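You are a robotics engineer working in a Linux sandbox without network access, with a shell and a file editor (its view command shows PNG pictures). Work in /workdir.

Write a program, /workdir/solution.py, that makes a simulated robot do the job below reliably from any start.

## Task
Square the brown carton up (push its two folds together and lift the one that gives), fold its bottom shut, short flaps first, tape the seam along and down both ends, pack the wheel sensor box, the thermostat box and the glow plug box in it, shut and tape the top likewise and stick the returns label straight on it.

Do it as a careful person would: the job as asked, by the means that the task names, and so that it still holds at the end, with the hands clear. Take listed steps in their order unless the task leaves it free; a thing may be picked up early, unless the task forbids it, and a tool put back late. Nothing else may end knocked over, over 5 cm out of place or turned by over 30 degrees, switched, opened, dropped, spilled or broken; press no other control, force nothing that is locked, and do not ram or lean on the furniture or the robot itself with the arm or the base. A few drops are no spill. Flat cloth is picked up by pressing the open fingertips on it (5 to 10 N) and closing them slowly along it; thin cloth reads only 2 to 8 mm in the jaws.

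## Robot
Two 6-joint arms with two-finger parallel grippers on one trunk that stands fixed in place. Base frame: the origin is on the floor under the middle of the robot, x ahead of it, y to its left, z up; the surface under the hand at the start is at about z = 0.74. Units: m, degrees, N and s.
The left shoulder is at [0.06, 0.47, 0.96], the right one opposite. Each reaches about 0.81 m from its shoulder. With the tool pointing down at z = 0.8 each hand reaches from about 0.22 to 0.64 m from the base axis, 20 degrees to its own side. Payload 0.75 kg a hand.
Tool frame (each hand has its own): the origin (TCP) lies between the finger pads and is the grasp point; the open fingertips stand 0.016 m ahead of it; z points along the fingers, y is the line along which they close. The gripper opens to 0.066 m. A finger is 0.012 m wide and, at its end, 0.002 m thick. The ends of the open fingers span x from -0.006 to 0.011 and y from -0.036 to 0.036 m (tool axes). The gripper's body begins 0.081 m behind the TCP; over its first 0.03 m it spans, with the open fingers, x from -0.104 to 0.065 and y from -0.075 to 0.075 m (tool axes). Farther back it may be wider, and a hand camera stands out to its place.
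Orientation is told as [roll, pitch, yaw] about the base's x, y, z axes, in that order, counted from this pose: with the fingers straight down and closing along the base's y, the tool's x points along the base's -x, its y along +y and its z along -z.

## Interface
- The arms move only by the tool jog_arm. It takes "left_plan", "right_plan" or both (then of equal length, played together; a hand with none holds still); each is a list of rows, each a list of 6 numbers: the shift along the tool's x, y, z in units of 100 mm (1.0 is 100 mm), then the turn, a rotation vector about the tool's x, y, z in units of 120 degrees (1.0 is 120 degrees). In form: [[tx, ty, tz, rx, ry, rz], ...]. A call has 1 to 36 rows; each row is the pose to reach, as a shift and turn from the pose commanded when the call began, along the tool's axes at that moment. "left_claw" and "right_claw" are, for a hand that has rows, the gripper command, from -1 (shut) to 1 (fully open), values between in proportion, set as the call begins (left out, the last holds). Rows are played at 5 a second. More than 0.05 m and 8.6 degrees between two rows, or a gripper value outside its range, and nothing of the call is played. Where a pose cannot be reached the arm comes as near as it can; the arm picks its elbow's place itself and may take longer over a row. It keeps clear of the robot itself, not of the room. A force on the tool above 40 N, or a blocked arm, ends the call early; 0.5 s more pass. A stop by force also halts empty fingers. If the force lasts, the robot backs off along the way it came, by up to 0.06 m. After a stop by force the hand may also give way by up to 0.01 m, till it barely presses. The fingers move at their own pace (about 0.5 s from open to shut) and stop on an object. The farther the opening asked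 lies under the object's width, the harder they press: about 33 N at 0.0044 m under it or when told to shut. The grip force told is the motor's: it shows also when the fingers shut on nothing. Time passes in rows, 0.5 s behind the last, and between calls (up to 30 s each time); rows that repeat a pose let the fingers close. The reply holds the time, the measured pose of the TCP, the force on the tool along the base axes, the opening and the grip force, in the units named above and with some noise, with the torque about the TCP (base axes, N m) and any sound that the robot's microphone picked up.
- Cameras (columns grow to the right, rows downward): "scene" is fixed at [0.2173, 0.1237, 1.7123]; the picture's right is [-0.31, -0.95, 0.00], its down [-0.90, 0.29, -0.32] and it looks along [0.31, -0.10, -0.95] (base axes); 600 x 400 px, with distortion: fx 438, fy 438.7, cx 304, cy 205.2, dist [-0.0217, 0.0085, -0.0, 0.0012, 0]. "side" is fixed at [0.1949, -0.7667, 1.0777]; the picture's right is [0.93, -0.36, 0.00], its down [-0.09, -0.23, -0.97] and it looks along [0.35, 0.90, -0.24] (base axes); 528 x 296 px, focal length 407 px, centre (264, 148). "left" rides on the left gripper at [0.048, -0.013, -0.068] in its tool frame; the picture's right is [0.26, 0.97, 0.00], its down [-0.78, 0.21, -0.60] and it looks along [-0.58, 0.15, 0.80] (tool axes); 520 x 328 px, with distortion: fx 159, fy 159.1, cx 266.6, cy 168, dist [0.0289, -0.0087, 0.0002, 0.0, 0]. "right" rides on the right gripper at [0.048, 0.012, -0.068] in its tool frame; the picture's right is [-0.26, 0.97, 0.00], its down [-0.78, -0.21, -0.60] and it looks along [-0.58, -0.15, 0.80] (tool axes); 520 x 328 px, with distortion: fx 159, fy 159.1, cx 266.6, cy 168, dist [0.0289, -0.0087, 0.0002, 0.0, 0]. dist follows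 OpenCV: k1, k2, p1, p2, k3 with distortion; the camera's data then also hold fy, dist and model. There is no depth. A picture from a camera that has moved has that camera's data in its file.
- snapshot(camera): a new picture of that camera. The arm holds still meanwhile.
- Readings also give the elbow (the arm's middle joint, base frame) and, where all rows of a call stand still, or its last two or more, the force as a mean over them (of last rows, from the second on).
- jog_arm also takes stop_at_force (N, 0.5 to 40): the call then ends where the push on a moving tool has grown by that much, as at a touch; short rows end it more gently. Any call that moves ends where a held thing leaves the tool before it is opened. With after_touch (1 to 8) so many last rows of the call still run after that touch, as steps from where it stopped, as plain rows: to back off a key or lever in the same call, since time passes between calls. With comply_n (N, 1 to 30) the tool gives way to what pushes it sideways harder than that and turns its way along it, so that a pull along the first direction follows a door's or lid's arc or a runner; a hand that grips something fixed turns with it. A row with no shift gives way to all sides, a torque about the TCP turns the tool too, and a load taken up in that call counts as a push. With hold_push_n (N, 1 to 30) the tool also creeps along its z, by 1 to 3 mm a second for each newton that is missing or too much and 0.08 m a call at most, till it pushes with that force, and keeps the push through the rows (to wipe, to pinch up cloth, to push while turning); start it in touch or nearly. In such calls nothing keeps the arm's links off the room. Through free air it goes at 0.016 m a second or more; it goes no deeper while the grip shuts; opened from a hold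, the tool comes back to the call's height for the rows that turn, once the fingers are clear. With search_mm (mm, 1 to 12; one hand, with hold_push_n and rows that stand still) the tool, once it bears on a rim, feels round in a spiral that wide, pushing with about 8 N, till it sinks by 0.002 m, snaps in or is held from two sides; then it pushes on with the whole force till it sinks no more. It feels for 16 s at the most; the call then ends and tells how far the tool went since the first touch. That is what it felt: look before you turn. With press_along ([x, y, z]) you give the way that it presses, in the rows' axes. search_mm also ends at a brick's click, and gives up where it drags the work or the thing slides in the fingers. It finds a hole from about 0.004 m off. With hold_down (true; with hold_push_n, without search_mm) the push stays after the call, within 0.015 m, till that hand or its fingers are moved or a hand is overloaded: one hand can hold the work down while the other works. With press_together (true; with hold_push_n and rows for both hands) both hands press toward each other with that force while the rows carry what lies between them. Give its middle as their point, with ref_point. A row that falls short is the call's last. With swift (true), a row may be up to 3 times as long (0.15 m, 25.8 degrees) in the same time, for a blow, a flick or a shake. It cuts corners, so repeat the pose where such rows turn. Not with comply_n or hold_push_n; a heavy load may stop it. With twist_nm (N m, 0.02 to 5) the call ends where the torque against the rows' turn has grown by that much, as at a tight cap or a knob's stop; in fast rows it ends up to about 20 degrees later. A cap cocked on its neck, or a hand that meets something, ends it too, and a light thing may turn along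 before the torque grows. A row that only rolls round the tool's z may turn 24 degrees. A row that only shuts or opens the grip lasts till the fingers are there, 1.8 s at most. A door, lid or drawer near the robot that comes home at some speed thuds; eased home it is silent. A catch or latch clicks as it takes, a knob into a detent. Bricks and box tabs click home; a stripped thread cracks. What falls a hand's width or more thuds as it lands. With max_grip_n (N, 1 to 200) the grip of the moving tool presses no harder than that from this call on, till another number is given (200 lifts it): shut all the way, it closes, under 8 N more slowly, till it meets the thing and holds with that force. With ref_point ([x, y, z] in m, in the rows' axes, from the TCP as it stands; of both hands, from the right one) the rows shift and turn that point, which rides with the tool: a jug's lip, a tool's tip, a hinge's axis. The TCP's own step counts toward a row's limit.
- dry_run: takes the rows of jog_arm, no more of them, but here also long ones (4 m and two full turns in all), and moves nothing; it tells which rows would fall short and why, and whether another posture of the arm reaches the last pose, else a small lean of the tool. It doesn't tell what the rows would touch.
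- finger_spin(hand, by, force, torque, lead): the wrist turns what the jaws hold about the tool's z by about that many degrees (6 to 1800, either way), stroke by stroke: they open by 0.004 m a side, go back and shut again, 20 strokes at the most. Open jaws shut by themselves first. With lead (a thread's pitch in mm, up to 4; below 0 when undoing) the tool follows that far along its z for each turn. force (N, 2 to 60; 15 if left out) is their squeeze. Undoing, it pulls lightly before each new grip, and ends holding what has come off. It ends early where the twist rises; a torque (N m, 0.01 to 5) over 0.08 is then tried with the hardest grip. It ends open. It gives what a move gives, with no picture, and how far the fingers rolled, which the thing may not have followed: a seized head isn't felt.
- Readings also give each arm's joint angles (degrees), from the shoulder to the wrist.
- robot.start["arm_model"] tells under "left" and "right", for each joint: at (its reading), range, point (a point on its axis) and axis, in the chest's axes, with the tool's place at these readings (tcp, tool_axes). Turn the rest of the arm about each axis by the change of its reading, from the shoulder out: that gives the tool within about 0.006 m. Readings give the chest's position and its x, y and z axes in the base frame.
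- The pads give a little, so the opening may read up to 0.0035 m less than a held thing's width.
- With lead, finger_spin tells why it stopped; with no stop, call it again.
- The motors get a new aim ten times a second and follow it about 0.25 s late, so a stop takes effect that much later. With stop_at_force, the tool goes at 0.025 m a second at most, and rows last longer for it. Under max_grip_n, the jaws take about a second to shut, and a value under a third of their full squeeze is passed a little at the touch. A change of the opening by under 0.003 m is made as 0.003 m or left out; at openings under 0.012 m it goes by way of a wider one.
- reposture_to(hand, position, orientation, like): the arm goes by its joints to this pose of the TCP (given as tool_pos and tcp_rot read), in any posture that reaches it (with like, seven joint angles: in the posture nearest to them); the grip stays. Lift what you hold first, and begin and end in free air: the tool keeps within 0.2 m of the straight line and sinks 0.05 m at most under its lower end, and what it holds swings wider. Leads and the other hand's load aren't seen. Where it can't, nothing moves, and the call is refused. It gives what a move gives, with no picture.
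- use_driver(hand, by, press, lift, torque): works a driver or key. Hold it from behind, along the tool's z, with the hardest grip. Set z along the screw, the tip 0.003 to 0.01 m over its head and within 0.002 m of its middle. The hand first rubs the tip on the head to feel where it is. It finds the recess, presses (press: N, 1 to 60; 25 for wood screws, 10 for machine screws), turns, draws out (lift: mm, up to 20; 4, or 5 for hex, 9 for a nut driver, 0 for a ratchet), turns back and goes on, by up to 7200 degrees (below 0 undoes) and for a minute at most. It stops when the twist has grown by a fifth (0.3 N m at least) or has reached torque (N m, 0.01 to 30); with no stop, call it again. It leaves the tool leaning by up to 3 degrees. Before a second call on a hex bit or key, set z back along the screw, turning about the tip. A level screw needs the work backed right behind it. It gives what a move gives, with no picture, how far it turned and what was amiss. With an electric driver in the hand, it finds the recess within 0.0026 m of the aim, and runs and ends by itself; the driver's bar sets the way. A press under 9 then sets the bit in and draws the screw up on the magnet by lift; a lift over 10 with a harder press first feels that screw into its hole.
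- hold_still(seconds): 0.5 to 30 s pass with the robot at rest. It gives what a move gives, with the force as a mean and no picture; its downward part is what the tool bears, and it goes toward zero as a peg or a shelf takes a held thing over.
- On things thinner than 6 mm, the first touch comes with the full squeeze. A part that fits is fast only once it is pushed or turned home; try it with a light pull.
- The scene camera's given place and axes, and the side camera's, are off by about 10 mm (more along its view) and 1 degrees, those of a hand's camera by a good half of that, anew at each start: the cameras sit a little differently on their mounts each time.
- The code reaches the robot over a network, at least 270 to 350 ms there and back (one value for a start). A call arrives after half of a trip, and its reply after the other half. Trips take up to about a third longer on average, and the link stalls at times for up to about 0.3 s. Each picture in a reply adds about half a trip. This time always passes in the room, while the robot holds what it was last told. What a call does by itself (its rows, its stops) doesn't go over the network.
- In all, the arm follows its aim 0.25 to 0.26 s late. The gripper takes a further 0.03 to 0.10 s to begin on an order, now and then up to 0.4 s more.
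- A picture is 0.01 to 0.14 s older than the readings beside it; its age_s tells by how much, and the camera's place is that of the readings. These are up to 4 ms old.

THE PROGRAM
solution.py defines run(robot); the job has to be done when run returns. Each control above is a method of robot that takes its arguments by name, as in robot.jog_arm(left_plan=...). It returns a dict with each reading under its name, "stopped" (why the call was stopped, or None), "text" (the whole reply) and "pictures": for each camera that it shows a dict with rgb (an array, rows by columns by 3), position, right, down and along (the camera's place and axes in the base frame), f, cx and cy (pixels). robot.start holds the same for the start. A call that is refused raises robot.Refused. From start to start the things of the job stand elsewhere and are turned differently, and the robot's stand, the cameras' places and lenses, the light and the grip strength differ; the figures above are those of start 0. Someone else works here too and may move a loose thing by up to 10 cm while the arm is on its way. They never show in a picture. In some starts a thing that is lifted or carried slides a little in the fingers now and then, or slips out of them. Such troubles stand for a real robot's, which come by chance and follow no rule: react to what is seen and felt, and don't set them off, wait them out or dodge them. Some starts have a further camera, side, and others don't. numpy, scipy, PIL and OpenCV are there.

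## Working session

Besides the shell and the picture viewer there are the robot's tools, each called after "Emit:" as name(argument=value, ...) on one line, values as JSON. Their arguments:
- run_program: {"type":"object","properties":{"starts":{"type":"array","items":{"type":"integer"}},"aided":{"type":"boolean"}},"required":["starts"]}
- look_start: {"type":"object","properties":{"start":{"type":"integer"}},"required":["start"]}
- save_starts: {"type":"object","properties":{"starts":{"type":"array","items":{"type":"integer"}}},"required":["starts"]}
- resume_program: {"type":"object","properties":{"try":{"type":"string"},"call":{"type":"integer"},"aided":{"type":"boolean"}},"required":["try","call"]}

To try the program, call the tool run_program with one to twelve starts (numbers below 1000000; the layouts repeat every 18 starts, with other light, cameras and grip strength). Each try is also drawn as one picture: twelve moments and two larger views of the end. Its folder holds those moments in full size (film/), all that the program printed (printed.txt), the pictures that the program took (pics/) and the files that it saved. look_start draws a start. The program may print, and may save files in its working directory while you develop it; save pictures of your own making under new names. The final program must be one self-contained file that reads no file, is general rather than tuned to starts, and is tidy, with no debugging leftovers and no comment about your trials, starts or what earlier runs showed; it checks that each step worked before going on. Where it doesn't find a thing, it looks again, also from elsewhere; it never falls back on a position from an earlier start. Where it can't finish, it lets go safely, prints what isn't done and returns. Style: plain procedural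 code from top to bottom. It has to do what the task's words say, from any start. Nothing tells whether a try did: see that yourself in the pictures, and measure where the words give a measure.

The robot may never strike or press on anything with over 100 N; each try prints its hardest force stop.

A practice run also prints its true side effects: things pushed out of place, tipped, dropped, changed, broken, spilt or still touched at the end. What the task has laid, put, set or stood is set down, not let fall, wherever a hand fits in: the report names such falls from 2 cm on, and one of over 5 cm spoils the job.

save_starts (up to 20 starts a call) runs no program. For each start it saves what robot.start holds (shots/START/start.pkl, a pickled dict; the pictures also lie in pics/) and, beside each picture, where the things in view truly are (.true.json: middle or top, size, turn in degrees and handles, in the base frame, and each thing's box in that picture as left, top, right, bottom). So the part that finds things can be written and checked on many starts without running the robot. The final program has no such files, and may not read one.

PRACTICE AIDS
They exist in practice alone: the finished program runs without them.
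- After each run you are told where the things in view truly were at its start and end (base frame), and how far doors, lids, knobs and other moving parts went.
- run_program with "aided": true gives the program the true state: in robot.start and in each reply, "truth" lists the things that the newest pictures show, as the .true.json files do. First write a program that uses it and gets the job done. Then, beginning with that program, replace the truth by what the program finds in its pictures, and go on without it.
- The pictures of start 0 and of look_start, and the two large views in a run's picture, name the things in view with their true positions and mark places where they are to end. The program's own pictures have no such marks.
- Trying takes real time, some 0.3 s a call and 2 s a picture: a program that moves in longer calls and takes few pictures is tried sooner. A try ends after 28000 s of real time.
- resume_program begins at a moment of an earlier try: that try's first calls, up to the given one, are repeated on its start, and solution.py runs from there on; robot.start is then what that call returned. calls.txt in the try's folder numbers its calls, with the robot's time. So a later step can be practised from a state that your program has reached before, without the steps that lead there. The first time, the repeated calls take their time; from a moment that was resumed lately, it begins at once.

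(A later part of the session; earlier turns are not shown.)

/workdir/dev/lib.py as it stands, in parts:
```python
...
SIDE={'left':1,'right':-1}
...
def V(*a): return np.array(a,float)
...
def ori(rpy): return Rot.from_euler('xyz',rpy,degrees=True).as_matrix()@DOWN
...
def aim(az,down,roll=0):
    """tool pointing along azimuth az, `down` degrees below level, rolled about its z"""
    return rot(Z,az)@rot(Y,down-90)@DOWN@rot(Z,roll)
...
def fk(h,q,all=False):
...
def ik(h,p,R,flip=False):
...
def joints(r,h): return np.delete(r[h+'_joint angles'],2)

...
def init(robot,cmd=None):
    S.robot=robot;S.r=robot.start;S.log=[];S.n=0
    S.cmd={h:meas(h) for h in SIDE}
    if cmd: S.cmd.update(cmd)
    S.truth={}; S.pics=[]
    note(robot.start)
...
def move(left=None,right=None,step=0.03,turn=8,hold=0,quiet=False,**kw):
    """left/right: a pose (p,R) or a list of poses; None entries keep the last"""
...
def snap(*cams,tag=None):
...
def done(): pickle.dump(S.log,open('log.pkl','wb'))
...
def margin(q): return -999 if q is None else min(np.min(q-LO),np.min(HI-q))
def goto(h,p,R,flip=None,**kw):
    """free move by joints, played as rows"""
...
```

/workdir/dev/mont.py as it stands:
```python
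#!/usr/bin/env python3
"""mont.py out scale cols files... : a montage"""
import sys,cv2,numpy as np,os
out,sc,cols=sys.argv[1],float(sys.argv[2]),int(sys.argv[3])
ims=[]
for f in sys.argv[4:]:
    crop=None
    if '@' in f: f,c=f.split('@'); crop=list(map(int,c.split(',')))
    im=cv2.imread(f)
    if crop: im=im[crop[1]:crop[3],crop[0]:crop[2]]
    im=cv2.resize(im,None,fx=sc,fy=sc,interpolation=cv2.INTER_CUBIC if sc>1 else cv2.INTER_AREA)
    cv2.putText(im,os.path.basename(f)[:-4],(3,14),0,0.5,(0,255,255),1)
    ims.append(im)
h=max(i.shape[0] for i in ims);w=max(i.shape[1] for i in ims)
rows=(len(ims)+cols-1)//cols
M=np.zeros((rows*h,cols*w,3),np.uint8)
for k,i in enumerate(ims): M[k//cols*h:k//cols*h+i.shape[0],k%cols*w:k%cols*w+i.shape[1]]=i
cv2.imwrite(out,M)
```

```bash
cd /workdir; cat > /tmp/t.py <<'EOF'
import sys; sys.path.insert(0,'/workdir/dev')
from lib import *
log=pickle.load(open(f'runs/007_start0/log.pkl','rb'))
for h in ['right']:
  for mode in (0,1):
    D=[];T=[]
    c=log[1]['cmd'][h]
    for i,l in enumerate(log):
        r=l['r']
        if i>1:
            a=log[i-1]['cmd'][h];b=l['cmd'][h]
            d=a[1].T@(b[0]-a[0]);rv=Rot.from_matrix(a[1].T@b[1]).as_rotvec()
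            A=c[1] if mode==0 else ori(log[i-1]['r'][h+'_tcp_rot'])
            c=(c[0]+A@d,Rot.from_rotvec(A@rv).as_matrix()@c[1])
        q=joints(r,h);qc=ik(h,*c,q[4]<0)
        J=fk(h,q,True)[2];tau=-J.T@np.r_[r[h+'_contact_force'],r[h+'_moment']]
        if i>0:
            if i<24 or i in(35,41): print(h,l['n'],np.round(qc-q,1),np.round(tau,2),np.round((r[h+'_tool_pos']-c[0])*1000,1))
            D.append(np.radians(qc-q));T.append(tau)
    D=np.array(D);T=np.array(T)
    for j in range(6):
        k=np.polyfit(D[:,j],T[:,j],1);print(j,k,np.std(T[:,j]-np.polyval(k,D[:,j])))
EOF
python3 /tmp/t.py
```

```text
right 2 [-0.2 -2.7  0.2  0.  -0.4 -0.1] [ 0.1   0.35  2.99  0.02  2.05 -0.02] [ -2.4  -0.2 -20.7]
right 3 [ 0.1 -2.7 -0.2  0.   0.1  0.4] [-0.15  0.03  2.65 -0.05  1.91  0.02] [ -1.1  -2.1 -22.8]
right 4 [-0.2  0.1 -1.6  0.   0.8 -0.1] [ 0.34 -0.61 -2.33  0.05 -1.37 -0.05] [-4.8 -1.6 -7. ]
right 5 [-0.2 -2.8  0.2  0.  -0.2 -0.2] [-0.21  0.08  2.72 -0.14  1.95 -0.01] [ -2.4   0.6 -21.7]
right 6 [-0.   0.  -1.1  0.   0.5  0.3] [ 0.14 -0.76 -2.76  0.07 -1.61  0.01] [-3.1 -2.5 -5.8]
right 7 [-0.  -0.3  0.4  0.  -0.6  0.2] [-0.27  1.78  1.31 -0.12  0.03  0.03] [-0.3 -0.2  0. ]
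right 8 [-0.  -2.5 -1.   0.   0.5  0.2] [-0.32 -1.51 -0.56 -0.12  0.4  -0.  ] [ -4.2  -2.7 -25.4]
right 9 [-0.  -2.5 -0.9  0.   0.4  0.2] [ 0.17 -1.95 -1.01  0.07  0.32 -0.01] [ -4.   -2.9 -24.6]
right 10 [-0.2 -2.5 -0.   0.2 -0.2  0.3] [ 0.4  -0.45  2.24 -0.    1.74  0.03] [ -2.6  -1.1 -22.4]
right 11 [ 0.2 -1.9  0.3 -0.5 -0.5 -0.1] [-0.31  0.18  1.94  0.01  1.25 -0.05] [ -2.1  -1.7 -13. ]
right 12 [-0.2 -2.4 -0.2  0.3 -0.1  0.2] [0.05 0.05 2.76 0.06 1.78 0.03] [ -3.9  -1.7 -21.7]
right 13 [-0.4 -2.2  0.   1.1 -0.4 -1.2] [ 0.36 -0.36  2.08 -0.    1.16  0.02] [ -3.6  -0.4 -18.8]
right 14 [ 0.1 -2.1 -0.5  0.   0.4 -0.1] [ 0.41 -1.49 -0.5  -0.02  0.33 -0.04] [ -2.6  -2.5 -18.1]
right 15 [ 0.2 -0.1 -1.  -0.3  0.5 -0.6] [ 0.64 -0.96 -2.81 -0.18 -1.65 -0.02] [-2.  -2.9 -6.2]
right 16 [-0.3 -0.2 -0.9  0.2 -0.1 -0.5] [ 0.45 -0.5  -2.72  0.17 -2.04 -0.01] [-4.1 -0.7 -7.2]
right 17 [-0.  -0.6  1.2 -0.1 -0.6 -0.2] [-0.32 -0.02 -0.53 -0.   -1.   -0.02] [0. 0. 0.]
right 18 [-0.  -1.4  0.1 -0.4  0.2  0.2] [ 0.61  0.21  3.02  0.07  2.27 -0.06] [ -0.9   1.1 -12.9]
right 19 [ 0.1  0.6 -1.2 -0.1  0.6 -0.1] [ 0.36 -0.35  0.05  0.05  0.72  0.05] [0. 0. 0.]
right 20 [-0.3 -0.9 -0.8 -0.  -2.  -0.9] [-0.29  0.42  3.03  0.19  2.13 -0.01] [-11.5  -4.4 -12.5]
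right 21 [-0.1  1.3 -1.5  0.2 -1.  -0.5] [-0.65 -1.6  -3.35 -0.03 -2.22  0.  ] [-8.5 -3.8  4. ]
right 22 [-0.  -1.5 -0.6 -0.  -1.6 -1.2] [ 0.05 -1.89 -0.89 -0.08  0.35 -0.02] [ -8.1  -4.9 -15.5]
right 23 [-0.  -1.4 -0.3  0.  -2.1 -1.2] [ 0.33 -1.21  0.13  0.1   0.72 -0.03] [ -8.1  -5.1 -12.8]
right 24 [-0.  -1.3 -0.  -0.  -2.4 -1.1] [-0.11 -0.81  0.27 -0.14  0.45 -0.03] [ -8.1  -5.1 -10.8]
right 36 [-0.3  0.9 -0.6 -0.  -1.9 -1.2] [-0.26 -0.74 -2.86 -0.17 -1.73 -0.05] [-8.4 -2.8  4.6]
right 42 [-0.  -1.1  0.1 -0.  -2.2 -0.8] [ 0.31  0.12  2.4   0.06  1.65 -0.05] [-6.7 -5.2 -8.4]
0 [15.4075  0.0903] 0.3072976712228468
1 [ 0.9854 -0.2538] 0.8169763165138002
2 [133.8122   0.9904] 1.4954959689887557
3 [ 1.493  -0.0183] 0.10631768242556547
4 [-10.1596   0.2164] 1.303352030410817
5 [ 0.9111 -0.0029] 0.026482161286111
right 2 [-0.2 -2.7  0.2  0.  -0.4 -0.1] [ 0.1   0.35  2.99  0.02  2.05 -0.02] [ -2.4  -0.2 -20.7]
right 3 [ 0.1 -2.7 -0.2  0.   0.1  0.4] [-0.15  0.03  2.65 -0.05  1.91  0.02] [ -1.1  -2.1 -22.8]
right 4 [-0.2  0.1 -1.6  0.   0.8 -0.1] [ 0.34 -0.61 -2.33  0.05 -1.37 -0.05] [-4.8 -1.6 -7. ]
right 5 [-0.2 -2.8  0.2  0.  -0.2 -0.2] [-0.21  0.08  2.72 -0.14  1.95 -0.01] [ -2.4   0.6 -21.7]
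right 6 [-0.   0.  -1.1  0.   0.5  0.3] [ 0.14 -0.76 -2.76  0.07 -1.61  0.01] [-3.1 -2.5 -5.8]
right 7 [-0.  -0.3  0.4  0.  -0.6  0.2] [-0.27  1.78  1.31 -0.12  0.03  0.03] [-0.3 -0.2  0. ]
right 8 [-0.  -2.5 -1.   0.   0.5  0.2] [-0.32 -1.51 -0.56 -0.12  0.4  -0.  ] [ -4.2  -2.7 -25.4]
right 9 [-0.  -2.5 -0.9  0.   0.4  0.2] [ 0.17 -1.95 -1.01  0.07  0.32 -0.01] [ -4.   -2.9 -24.6]
right 10 [ 0.9 -1.8 -1.2 -2.8  1.   3.1] [ 0.4  -0.45  2.24 -0.    1.74  0.03] [ -2.6  -1.2 -20.6]
right 11 [-0.  -2.5  1.  -0.1 -0.9 -1. ] [-0.31  0.18  1.94  0.01  1.25 -0.05] [ -1.   -0.3 -14.4]
right 12 [ 0.2 -2.8  0.5 -1.2 -0.6  1.3] [0.05 0.05 2.76 0.06 1.78 0.03] [ -3.    0.3 -21.4]
right 13 [-0.8 -2.4  0.2  2.5 -0.3 -2.5] [ 0.36 -0.36  2.08 -0.    1.16  0.02] [ -3.6   1.2 -19.3]
right 14 [ 1.1 -1.9 -1.2 -2.6  2.3  1.8] [ 0.41 -1.49 -0.5  -0.02  0.33 -0.04] [ -2.7  -1.3 -21. ]
right 15 [-0.6 -0.5 -0.7  1.4  0.1 -2.3] [ 0.64 -0.96 -2.81 -0.18 -1.65 -0.02] [-2.2 -1.6 -7. ]
right 16 [-1.  -0.7 -0.   1.8 -0.6 -2.2] [ 0.45 -0.5  -2.72  0.17 -2.04 -0.01] [-3.8  1.8 -7.4]
right 17 [-0.8 -4.4  9.2  1.2 -4.3 -2.1] [-0.32 -0.02 -0.53 -0.   -1.   -0.02] [1.4 3.3 0.6]
right 18 [-0.9 -2.1  1.5  1.9 -0.5 -1.9] [ 0.61  0.21  3.02  0.07  2.27 -0.06] [  0.5   4.5 -12.3]
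right 19 [ 0.1 -4.6  9.1 -0.3 -5.1  0.2] [ 0.36 -0.35  0.05  0.05  0.72  0.05] [0.4 3.  0.1]
right 20 [-0.6 -2.   1.  -0.1 -3.8 -1.4] [-0.29  0.42  3.03  0.19  2.13 -0.01] [-11.1  -1.4 -12.3]
right 21 [ 0.8  1.3 -1.3 -2.9 -1.5  0.9] [-0.65 -1.6  -3.35 -0.03 -2.22  0.  ] [-10.2  -1.8   5.6]
right 22 [ 0.5 -2.3  0.9 -1.9 -3.6  0.2] [ 0.05 -1.89 -0.89 -0.08  0.35 -0.02] [ -9.9  -3.1 -15. ]
right 23 [ 0.5 -2.2  1.2 -1.9 -4.1  0.2] [ 0.33 -1.21  0.13  0.1   0.72 -0.03] [ -9.8  -3.3 -12.3]
right 24 [ 0.5 -2.1  1.5 -2.  -4.4  0.3] [-0.11 -0.81  0.27 -0.14  0.45 -0.03] [ -9.7  -3.2 -10.3]
right 36 [ 0.1 -0.1  1.3 -1.9 -4.1  0.2] [-0.26 -0.74 -2.86 -0.17 -1.73 -0.05] [-9.4 -0.3  5.4]
right 42 [ 0.5 -2.1  1.8 -2.  -4.4  0.7] [ 0.31  0.12  2.4   0.06  1.65 -0.05] [-7.7 -2.9 -7.9]
0 [-4.557   0.0758] 0.30732489711851785
1 [-3.4414 -0.3658] 0.8142621841397353
2 [9.0067 0.2942] 2.047853568882547
3 [ 0.8297 -0.0029] 0.1045993702995906
4 [-1.7701  0.3507] 1.3177008238057466
5 [ 0.3096 -0.0129] 0.02735783014333708
```

```bash
cd /workdir; cat > /tmp/t.py <<'EOF'
import sys; sys.path.insert(0,'/workdir/dev')
from lib import *
for run,rng in [('007_start0',(2,16)),('007_start0',(20,42)),('006_start0',(1,39))]:
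  log=pickle.load(open(f'runs/{run}/log.pkl','rb'))
  for h in ['right','left']:
    D=[];T=[]
    for i,l in enumerate(log):
        if not rng[0]<=l['n']<=rng[1] or 'snap' in l['kw']: continue
        r=l['r']
        q=joints(r,h);qc=ik(h,*l['cmd'][h],q[4]<0)
        p,R,J,pts=fk(h,q,True);F=V(*r[h+'_contact_force'])
        tau=-J.T@np.r_[F,np.cross(pts[4]-p,F)]
        tau[3:]=(-J.T@np.r_[0,0,0,r[h+'_moment']])[3:]
        if h=='right' and run[2]=='6': print(h,l['n'],np.round(qc-q,1),np.round(tau,2),F)
        D.append(np.radians(qc-q));T.append(tau)
    D=np.array(D);T=np.array(T)
    print(run,h,rng)
    for j in range(6):
        k=np.polyfit(D[:,j],T[:,j],1);print('  ',j,k,np.std(T[:,j]-np.polyval(k,D[:,j])).round(2),np.degrees([D[:,j].min(),D[:,j].max()]).round(1))
EOF
python3 /tmp/t.py
```

```text
007_start0 right (2, 16)
   0 [-10.0791   0.0578] 0.22 [-0.4  0.2]
   1 [68.8509  1.1532] 0.42 [-2.8  0.1]
   2 [83.244   0.5825] 0.4 [-1.6  0.4]
   3 [ 5.2655 -0.0176] 0.03 [-0.5  1.1]
   4 [22.9883 -0.0272] 0.09 [-0.6  0.8]
   5 [ 0.8754 -0.0028] 0.03 [-1.2  0.4]
007_start0 left (2, 16)
   0 [39.9382  0.0467] 0.28 [-0.3  0.3]
   1 [70.75    1.2407] 0.29 [-2.7 -0.1]
   2 [62.9448  0.1206] 0.55 [-1.4  0.6]
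   3 [6.5388 0.0088] 0.03 [-0.7  0.4]
   4 [13.9708  0.0688] 0.08 [-0.8  0.8]
   5 [2.0919 0.0077] 0.02 [-0.3  0.5]
007_start0 right (20, 42)
   0 [37.2737  0.0961] 0.26 [-0.3  0.1]
   1 [63.8089 -0.1971] 0.37 [-1.5  1.3]
   2 [72.4592  0.2414] 0.55 [-1.5  0.6]
   3 [28.2499 -0.049 ] 0.03 [-0.   0.2]
   4 [23.2867  0.8057] 0.1 [-2.6 -1. ]
   5 [3.1932 0.0395] 0.02 [-1.2 -0.5]
007_start0 left (20, 42)
   0 [38.9456 -0.124 ] 0.19 [-0.   0.6]
   1 [68.2218  1.2682] 0.38 [-2.4  0.1]
   2 [106.3927  -1.5993] 0.33 [-0.3  1.5]
   3 [ 3.8128 -0.0019] 0.03 [-1.3 -0.5]
   4 [23.4259  0.162 ] 0.1 [-0.9  0.2]
   5 [ 2.3577 -0.0269] 0.03 [0.1 1. ]
right 1 [ 0.   0.  -0.1 -0.1  0.1  0.1] [-0.31 -0.23  0.61 -0.03 -0.19 -0.01] [3.5 6.2 2.9]
right 2 [ 0.  -1.1  0.2  0.5 -0.7 -0.5] [-0.05 -1.87  0.83  0.07 -0.21  0.04] [ 7.1  5.5 -1.7]
right 4 [ 0.  -1.1  0.1  0.3 -0.6 -0.2] [-0.1  -1.88  0.71  0.07 -0.24  0.05] [ 6.6  5.3 -1.9]
right 7 [ 0.  -1.1  0.1  0.3 -0.6 -0.2] [ 0.38 -1.81  0.98  0.02 -0.21  0.  ] [ 8.1  4.9 -1.4]
right 9 [ 0.  -1.1  0.1  0.3 -0.6 -0.2] [ 0.4  -1.82  0.64  0.05 -0.23 -0.01] [ 7.   4.  -1.9]
right 11 [ 0.1  1.  -0.8 -1.2  0.6  0.9] [ 0.2   1.26 -1.02 -0.03  0.22 -0.02] [-9.1 -5.2 -0.5]
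right 12 [ 0.   0.7  0.1 -0.9 -0.3  0.6] [ 0.58  1.04  0.27  0.1  -0.08  0.04] [-1.1 -1.7  1.9]
right 13 [ 0.   0.7  0.1 -0.9 -0.3  0.6] [-0.01  0.28  0.19 -0.    0.05 -0.03] [0.2 0.1 0.6]
right 14 [ 0.   0.7  0.1 -0.9 -0.3  0.6] [ 0.    0.3   0.16 -0.01  0.04  0.02] [0.  0.  0.6]
right 15 [ 0.   1.5  0.6 -0.7 -0.9  0.4] [ 0.31  1.5   0.86  0.08 -0.18  0.07] [ 0.9 -0.3  3. ]
right 16 [ 0.   1.5  0.6 -0.7 -0.8  0.4] [-0.03  1.7   0.99  0.   -0.23 -0.01] [0.8 0.4 3.4]
right 21 [ 0.9 -0.1  1.2 -0.8 -0.1  2.1] [ 1.7  -0.99  3.31  0.33 -0.91  0.44] [20.9  4.9 -2.2]
right 22 [ 2.3  1.2 -0.3  0.7 -0.4  0.6] [ 6.02  1.2  -1.79  0.17  0.13  0.  ] [ -7.2 -16.8   2.4]
right 25 [ 2.  -1.9  0.4  0.7  0.3  1.5] [ 5.51 -5.78 -0.83  0.18  0.15  0.2 ] [ 15.2  -5.1 -11.7]
right 27 [ 2.5 -1.3 -0.4  1.  -0.4  0.4] [ 6.25 -1.9  -2.2   0.17  0.12 -0.12] [ -0.4 -14.4  -4.5]
right 29 [ 3.9 -0.3 -0.4  3.9 -0.9  0.4] [11.4   1.63 -1.23  0.94 -0.07  0.12] [ -1.1 -26.1   0.8]
right 31 [ 0.3  1.1 -0.4  0.  -0.   0.3] [ 0.64  0.57 -1.07  0.04  0.24  0.02] [-6.9 -5.9 -1.2]
right 33 [ 2.9  3.9 -0.4  1.1 -0.4  0.4] [ 9.   10.53  3.26  0.53 -0.83  0.15] [ -6.5 -24.7  15.1]
right 37 [ 1.   0.2  0.3  0.5 -0.1  0.2] [ 3.71  0.74  1.77  0.18 -0.16  0.11] [10.9 -2.2  3.4]
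right 39 [ 1.   0.3  0.2  0.3 -0.1  0.2] [2.61 0.72 1.08 0.18 0.29 0.02] [ 6.2 -2.4  2.4]
006_start0 right (1, 39)
   0 [162.8777  -0.0474] 0.44 [0.  3.9]
   1 [120.1419  -0.2608] 1.15 [-1.9  3.9]
   2 [108.613    0.2455] 1.14 [-0.8  1.2]
   3 [9.5054 0.1223] 0.13 [-1.2  3.9]
   4 [12.925  -0.0402] 0.29 [-0.9  0.6]
   5 [ 7.6096 -0.0018] 0.08 [-0.5  2.1]
006_start0 left (1, 39)
   0 [138.6359   0.2785] 0.39 [-0.3  1.4]
   1 [191.9688   1.1317] 1.11 [-0.   1.1]
   2 [26.5613  0.4819] 0.78 [-0.8  0.1]
   3 [ 4.097  -0.0248] 0.08 [-0.1  1.3]
   4 [28.2555 -0.0224] 0.1 [-0.4  0.3]
   5 [8.8258 0.0165] 0.04 [-0.4  0.6]
```

```bash
cd /workdir; cat > solution.py <<'EOF'
import sys; sys.path.insert(0,'/workdir/dev')
from lib import *
def run(robot):
    init(robot)
    rng=np.random.default_rng(0)
    move(left=(V(.25,.5,1.0),aim(0,90)),right=(V(.25,-.55,1.0),aim(0,90)),quiet=True)
    snap('scene')
    for h in SIDE:
        s=SIDE[h];k=0
        while k<16:
            p=V(rng.uniform(.3,.55),s*rng.uniform(-.05,.3),rng.uniform(.9,1.05))
            R=aim(-s*rng.uniform(0,80),rng.uniform(40,95),rng.uniform(-110,110))
            q=ik(h,p,R)
            if margin(q)<15 or q[2]<30 or q[4]<20: continue
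            k+=1
            goto(h,p,R,quiet=True)
            snap(h)
        goto(h,V(.25,.5*s,1.0),aim(0,90),quiet=True)
    done()
EOF
```

```text
(no output)
```

Emit:
run_program(starts=[0,1,4], aided=true)

```text
start 0: the program ran to its end; ended at 163 s after 68 calls; force stops 0; side effects: none; picture: runs/008_start0/film.png
truly, at the start (base frame, m): brown carton middle [0.48, 0.065, 0.742], turned -90.0 degrees; wheel sensor box middle [0.374, 0.247, 0.758], turned -176.0 degrees; brown carton inside top [0.435, 0.065, 0.828], turned -90.0 degrees; thermostat box middle [0.511, 0.342, 0.76], turned -53.0 degrees; glow plug box middle [0.623, 0.282, 0.754], turned 59.0 degrees; returns label middle [0.405, -0.33, 0.815], turned -90.0 degrees; brown carton back bottom flap middle [0.386, -0.105, 0.752], turned to 0.0 degrees (shut 90.0, open 0.0); brown carton right bottom flap middle [0.39, -0.14, 0.745], turned to -0.0 degrees (shut 90.0, open 0.0); brown carton front bottom flap middle [0.386, 0.065, 0.742], turned to 0.0 degrees (shut 90.0, open 0.0); brown carton back wall middle [0.48, -0.105, 0.752], turned to 178.0 degrees (shut 90.0, open 0.0); brown carton left bottom flap middle [0.39, 0.1, 0.749], turned to 0.0 degrees (shut 90.0, open 0.0); brown carton left wall middle [0.48, 0.1, 0.749], turned to 2.0 degrees (shut 90.0, open 0.0); brown carton back top flap middle [0.574, -0.105, 0.752], turned to 0.0 degrees (shut 90.0, open 0.0); brown carton right top flap middle [0.57, -0.14, 0.745], turned to -0.0 degrees (shut 90.0, open 0.0); brown carton front top flap middle [0.574, 0.065, 0.742], turned to 0.0 degrees (shut 90.0, open 0.0); brown carton left top flap middle [0.57, 0.1, 0.749], turned to 0.0 degrees (shut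 90.0, open 0.0)
truly, at the end (base frame, m): brown carton middle [0.48, 0.065, 0.742], turned -90.0 degrees; wheel sensor box middle [0.374, 0.247, 0.758], turned -176.0 degrees; brown carton inside top [0.435, 0.065, 0.828], turned -90.0 degrees; thermostat box middle [0.511, 0.342, 0.76], turned -53.0 degrees; glow plug box middle [0.623, 0.282, 0.754], turned 59.0 degrees; returns label middle [0.405, -0.33, 0.815], turned -90.0 degrees; label feeder middle [0.431, -0.33, 0.777], turned -90.0 degrees; red tape gun middle [0.626, -0.404, 0.769], turned -98.0 degrees
truly, parts that move: brown carton back bottom flap turns from 90 (shut) to 0 (open) degrees: 0 at the start, 0 to 0 on the way, 0 at the end; brown carton right bottom flap turns from 90 (shut) to 0 (open) degrees: -0 at the start, -0 to -0 on the way, -0 at the end; brown carton front bottom flap turns from 90 (shut) to 0 (open) degrees: 0 at the start, 0 to 0 on the way, 0 at the end; brown carton back wall turns from 90 (shut) to 0 (open) degrees: 178 at the start, 178 to 178 on the way, 178 at the end; brown carton left bottom flap turns from 90 (shut) to 0 (open) degrees: 0 at the start, 0 to 0 on the way, 0 at the end; brown carton left wall turns from 90 (shut) to 0 (open) degrees: 2 at the start, 2 to 2 on the way, 2 at the end; brown carton back top flap turns from 90 (shut) to 0 (open) degrees: 0 at the start, 0 to 0 on the way, 0 at the end; brown carton right top flap turns from 90 (shut) to 0 (open) degrees: -0 at the start, -0 to -0 on the way, -0 at the end

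start 1: the program ran to its end; ended at 153 s after 68 calls; force stops 0; side effects: none; picture: runs/008_start1/film.png
truly, at the start (base frame, m): wheel sensor box middle [0.369, 0.326, 0.758], turned -115.0 degrees; brown carton inside top [0.435, 0.065, 0.828], turned -90.0 degrees; thermostat box middle [0.508, 0.246, 0.76], turned 143.0 degrees; glow plug box middle [0.58, 0.343, 0.754], turned -174.0 degrees; returns label middle [0.405, -0.33, 0.815], turned -90.0 degrees; brown carton back bottom flap middle [0.386, -0.105, 0.752], turned to 0.0 degrees (shut 90.0, open 0.0); brown carton front bottom flap middle [0.386, 0.065, 0.742], turned to 0.0 degrees (shut 90.0, open 0.0); brown carton back wall middle [0.48, -0.105, 0.752], turned to 178.0 degrees (shut 90.0, open 0.0); brown carton left bottom flap middle [0.39, 0.1, 0.749], turned to 0.0 degrees (shut 90.0, open 0.0); brown carton left wall middle [0.48, 0.1, 0.749], turned to 2.0 degrees (shut 90.0, open 0.0); label feeder middle [0.431, -0.33, 0.777], turned -90.0 degrees; brown carton back top flap middle [0.574, -0.105, 0.752], turned to 0.0 degrees (shut 90.0, open 0.0); brown carton right top flap middle [0.57, -0.14, 0.745], turned to -0.0 degrees (shut 90.0, open 0.0); brown carton left top flap middle [0.57, 0.1, 0.749], turned to 0.0 degrees (shut 90.0, open 0.0); brown carton front top flap middle [0.574, 0.065, 0.742], turned to 0.0 degrees (shut 90.0, open 0.0)
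truly, at the end (base frame, m): brown carton middle [0.48, 0.065, 0.742], turned -90.0 degrees; wheel sensor box middle [0.369, 0.326, 0.758], turned -115.0 degrees; brown carton inside top [0.435, 0.065, 0.828], turned -90.0 degrees; thermostat box middle [0.508, 0.246, 0.76], turned 143.0 degrees; glow plug box middle [0.58, 0.343, 0.754], turned -174.0 degrees; returns label middle [0.405, -0.33, 0.815], turned -90.0 degrees; label feeder middle [0.431, -0.33, 0.777], turned -90.0 degrees; red tape gun middle [0.626, -0.404, 0.769], turned -98.0 degrees
truly, parts that move: brown carton back bottom flap turns from 90 (shut) to 0 (open) degrees: 0 at the start, 0 to 0 on the way, 0 at the end; brown carton front bottom flap turns from 90 (shut) to 0 (open) degrees: 0 at the start, 0 to 0 on the way, 0 at the end; brown carton back wall turns from 90 (shut) to 0 (open) degrees: 178 at the start, 178 to 178 on the way, 178 at the end; brown carton left bottom flap turns from 90 (shut) to 0 (open) degrees: 0 at the start, 0 to 0 on the way, 0 at the end; brown carton left wall turns from 90 (shut) to 0 (open) degrees: 2 at the start, 2 to 2 on the way, 2 at the end; brown carton back top flap turns from 90 (shut) to 0 (open) degrees: 0 at the start, 0 to 0 on the way, 0 at the end; brown carton right top flap turns from 90 (shut) to 0 (open) degrees: -0 at the start, -0 to -0 on the way, -0 at the end; brown carton left top flap turns from 90 (shut) to 0 (open) degrees: 0 at the start, 0 to 0 on the way, 0 at the end

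start 4: the program ran to its end; ended at 159 s after 68 calls; force stops 0; side effects: none; picture: runs/008_start4/film.png
truly, at the start (base frame, m): wheel sensor box middle [0.359, 0.312, 0.758], turned -43.0 degrees; brown carton inside top [0.435, 0.065, 0.828], turned -90.0 degrees; thermostat box middle [0.645, 0.322, 0.76], turned -175.0 degrees; glow plug box middle [0.538, 0.305, 0.754], turned 118.0 degrees; returns label middle [0.405, -0.33, 0.815], turned -90.0 degrees; brown carton back bottom flap middle [0.386, -0.105, 0.752], turned to 0.0 degrees (shut 90.0, open 0.0); brown carton right bottom flap middle [0.39, -0.14, 0.745], turned to -0.0 degrees (shut 90.0, open 0.0); brown carton front bottom flap middle [0.386, 0.065, 0.742], turned to 0.0 degrees (shut 90.0, open 0.0); brown carton left bottom flap middle [0.39, 0.1, 0.749], turned to 0.0 degrees (shut 90.0, open 0.0); brown carton back wall middle [0.48, -0.105, 0.752], turned to 178.0 degrees (shut 90.0, open 0.0); brown carton left wall middle [0.48, 0.1, 0.749], turned to 2.0 degrees (shut 90.0, open 0.0); brown carton back top flap middle [0.574, -0.105, 0.752], turned to 0.0 degrees (shut 90.0, open 0.0); label feeder middle [0.431, -0.33, 0.777], turned -90.0 degrees; brown carton front top flap middle [0.574, 0.065, 0.742], turned to 0.0 degrees (shut 90.0, open 0.0); brown carton left top flap middle [0.57, 0.1, 0.749], turned to 0.0 degrees (shut 90.0, open 0.0)
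truly, at the end (base frame, m): brown carton middle [0.48, 0.065, 0.742], turned -90.0 degrees; wheel sensor box middle [0.359, 0.312, 0.758], turned -43.0 degrees; brown carton inside top [0.435, 0.065, 0.828], turned -90.0 degrees; thermostat box middle [0.645, 0.322, 0.76], turned -175.0 degrees; glow plug box middle [0.538, 0.305, 0.754], turned 118.0 degrees; returns label middle [0.405, -0.33, 0.815], turned -90.0 degrees; label feeder middle [0.431, -0.33, 0.777], turned -90.0 degrees; red tape gun middle [0.625, -0.404, 0.769], turned -98.0 degrees
truly, parts that move: brown carton back bottom flap turns from 90 (shut) to 0 (open) degrees: 0 at the start, 0 to 0 on the way, 0 at the end; brown carton right bottom flap turns from 90 (shut) to 0 (open) degrees: -0 at the start, -0 to -0 on the way, -0 at the end; brown carton front bottom flap turns from 90 (shut) to 0 (open) degrees: 0 at the start, 0 to 0 on the way, 0 at the end; brown carton left bottom flap turns from 90 (shut) to 0 (open) degrees: 0 at the start, 0 to 0 on the way, 0 at the end; brown carton back wall turns from 90 (shut) to 0 (open) degrees: 178 at the start, 178 to 178 on the way, 178 at the end; brown carton left wall turns from 90 (shut) to 0 (open) degrees: 2 at the start, 2 to 2 on the way, 2 at the end; brown carton back top flap turns from 90 (shut) to 0 (open) degrees: 0 at the start, 0 to 0 on the way, 0 at the end; brown carton front top flap turns from 90 (shut) to 0 (open) degrees: 0 at the start, 0 to 0 on the way, 0 at the end
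```

```bash
cd /workdir; cat > /tmp/t.py <<'EOF'
import sys; sys.path.insert(0,'/workdir/dev')
from lib import *
for run in ['008_start0','008_start1','008_start4']:
  log=[l for l in pickle.load(open(f'runs/{run}/log.pkl','rb')) if 'snap' not in l['kw']]
  for h in ['left','right']:
    E=[];Sg=[];G=[];T=[]
    for a,l in zip(log,log[1:]):
        r=l['r'];q=joints(r,h);qc=ik(h,*l['cmd'][h]);dq=q-joints(a['r'],h)
        if np.abs(dq).max()<1: continue
        p,R,J,pts=fk(h,q,True);F=V(*r[h+'_contact_force'])
        tau=-J.T@np.r_[F,np.cross(pts[4]-p,F)];tau[3:]=(-J.T@np.r_[0,0,0,r[h+'_moment']])[3:]
        E.append(qc-q);Sg.append(np.sign(dq)*(np.abs(dq)>1.5));G.append(J[2]);T.append(tau)
    E,Sg,G,T=map(np.array,(E,Sg,G,T))
    o=''
    for j in range(6):
        m=Sg[:,j]!=0
        A=np.c_[np.ones(m.sum()),Sg[m,j]];k=np.linalg.lstsq(A,E[m,j],rcond=None)[0]
        o+=f' | {k[0]:5.2f} {k[1]:4.2f} ({np.std(E[m,j]-A@k):.2f}) K{np.polyfit(np.radians(E[:,j]),T[:,j],1)[0]:4.0f}'
    print(run[4:],h[0],o)
    if run[-1]=='0' and h=='left': print(np.c_[E[:,1],Sg[:,1],G[:,1],T[:,1],E[:,2],Sg[:,2],G[:,2],T[:,2]].round(2))
EOF
python3 /tmp/t.py; P=runs/008_start1; dev/mont.py v/a.png .7 5 $P/s0[0-3]*.png
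```

```text
start0 l  | -0.21 0.23 (0.13) K  12 | -0.39 0.78 (0.38) K  74 | -0.03 0.41 (0.38) K  67 |  0.61 0.38 (0.47) K   3 |  0.05 0.28 (0.35) K  13 | -0.24 0.36 (0.37) K   1
[[-0.41  1.   -0.58  0.63  0.76 -1.   -0.31 -0.77]
 [-1.77 -1.   -0.47 -1.55  0.65  1.   -0.3   0.93]
 [ 0.33  0.   -0.49  1.15  0.48  1.   -0.31  1.  ]
 [ 0.44  1.   -0.55  1.04 -0.67 -1.   -0.32 -0.56]
 [-1.84 -1.   -0.56 -1.93  0.49  1.   -0.35  0.71]
 [-0.88 -1.   -0.42 -1.54  0.18  1.   -0.36  0.69]
 [ 0.29  1.   -0.55  1.   -0.2  -1.   -0.39 -0.84]
 [-1.15 -1.   -0.35 -1.62  0.47  1.   -0.3   0.27]
 [ 0.45  1.   -0.56  1.04 -0.5  -1.   -0.4  -1.05]
 [ 0.2   1.   -0.57  1.01  0.46  0.   -0.38  0.96]
 [-0.82 -1.   -0.35 -1.53  0.21  1.   -0.32  0.48]
 [ 0.61  1.   -0.39  0.33 -0.56 -1.   -0.34 -1.33]
 [ 0.67  1.   -0.6   0.71 -1.1  -1.   -0.37 -1.01]
 [-1.12 -1.   -0.42 -1.15  0.51  1.   -0.36  1.13]
 [ 0.89  1.   -0.5   1.37 -0.74 -1.   -0.28 -0.79]
 [-0.76 -1.   -0.33 -0.69  0.15  1.   -0.35  1.12]
 [-0.96 -1.   -0.2  -1.18  0.27  1.   -0.3   0.63]]
start0 r  |  0.27 -0.00 (0.26) K  13 | -0.05 1.00 (0.26) K  69 | -0.17 0.51 (0.25) K  71 | -0.61 -0.02 (0.57) K   0 | -0.03 0.49 (0.28) K  17 |  0.54 0.15 (0.60) K   1
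start1 l  | -0.11 0.09 (0.22) K  24 | -0.50 0.80 (0.43) K  76 |  0.19 0.42 (0.37) K  95 |  0.21 0.34 (0.42) K   3 | -0.25 0.41 (0.33) K  20 | -0.05 0.29 (0.41) K  -0
start1 r  |  0.34 0.03 (0.43) K  -5 | -0.14 0.99 (0.27) K  75 | -0.17 0.53 (0.34) K  70 | -0.64 0.15 (0.48) K   1 | -0.11 0.45 (0.23) K  18 |  0.55 0.22 (0.57) K   1
start4 l  | -0.02 0.19 (0.08) K  14 | -0.37 0.80 (0.34) K  76 | -0.06 0.45 (0.26) K  93 |  0.18 0.28 (0.45) K   3 | -0.11 0.30 (0.23) K  26 |  0.08 0.42 (0.33) K   1
start4 r  |  0.27 0.08 (0.34) K  -0 | -0.20 0.85 (0.23) K  75 | -0.11 0.37 (0.28) K  96 | -0.77 0.05 (0.48) K   1 | -0.13 0.33 (0.30) K  17 |  0.60 0.11 (0.52) K   1
```

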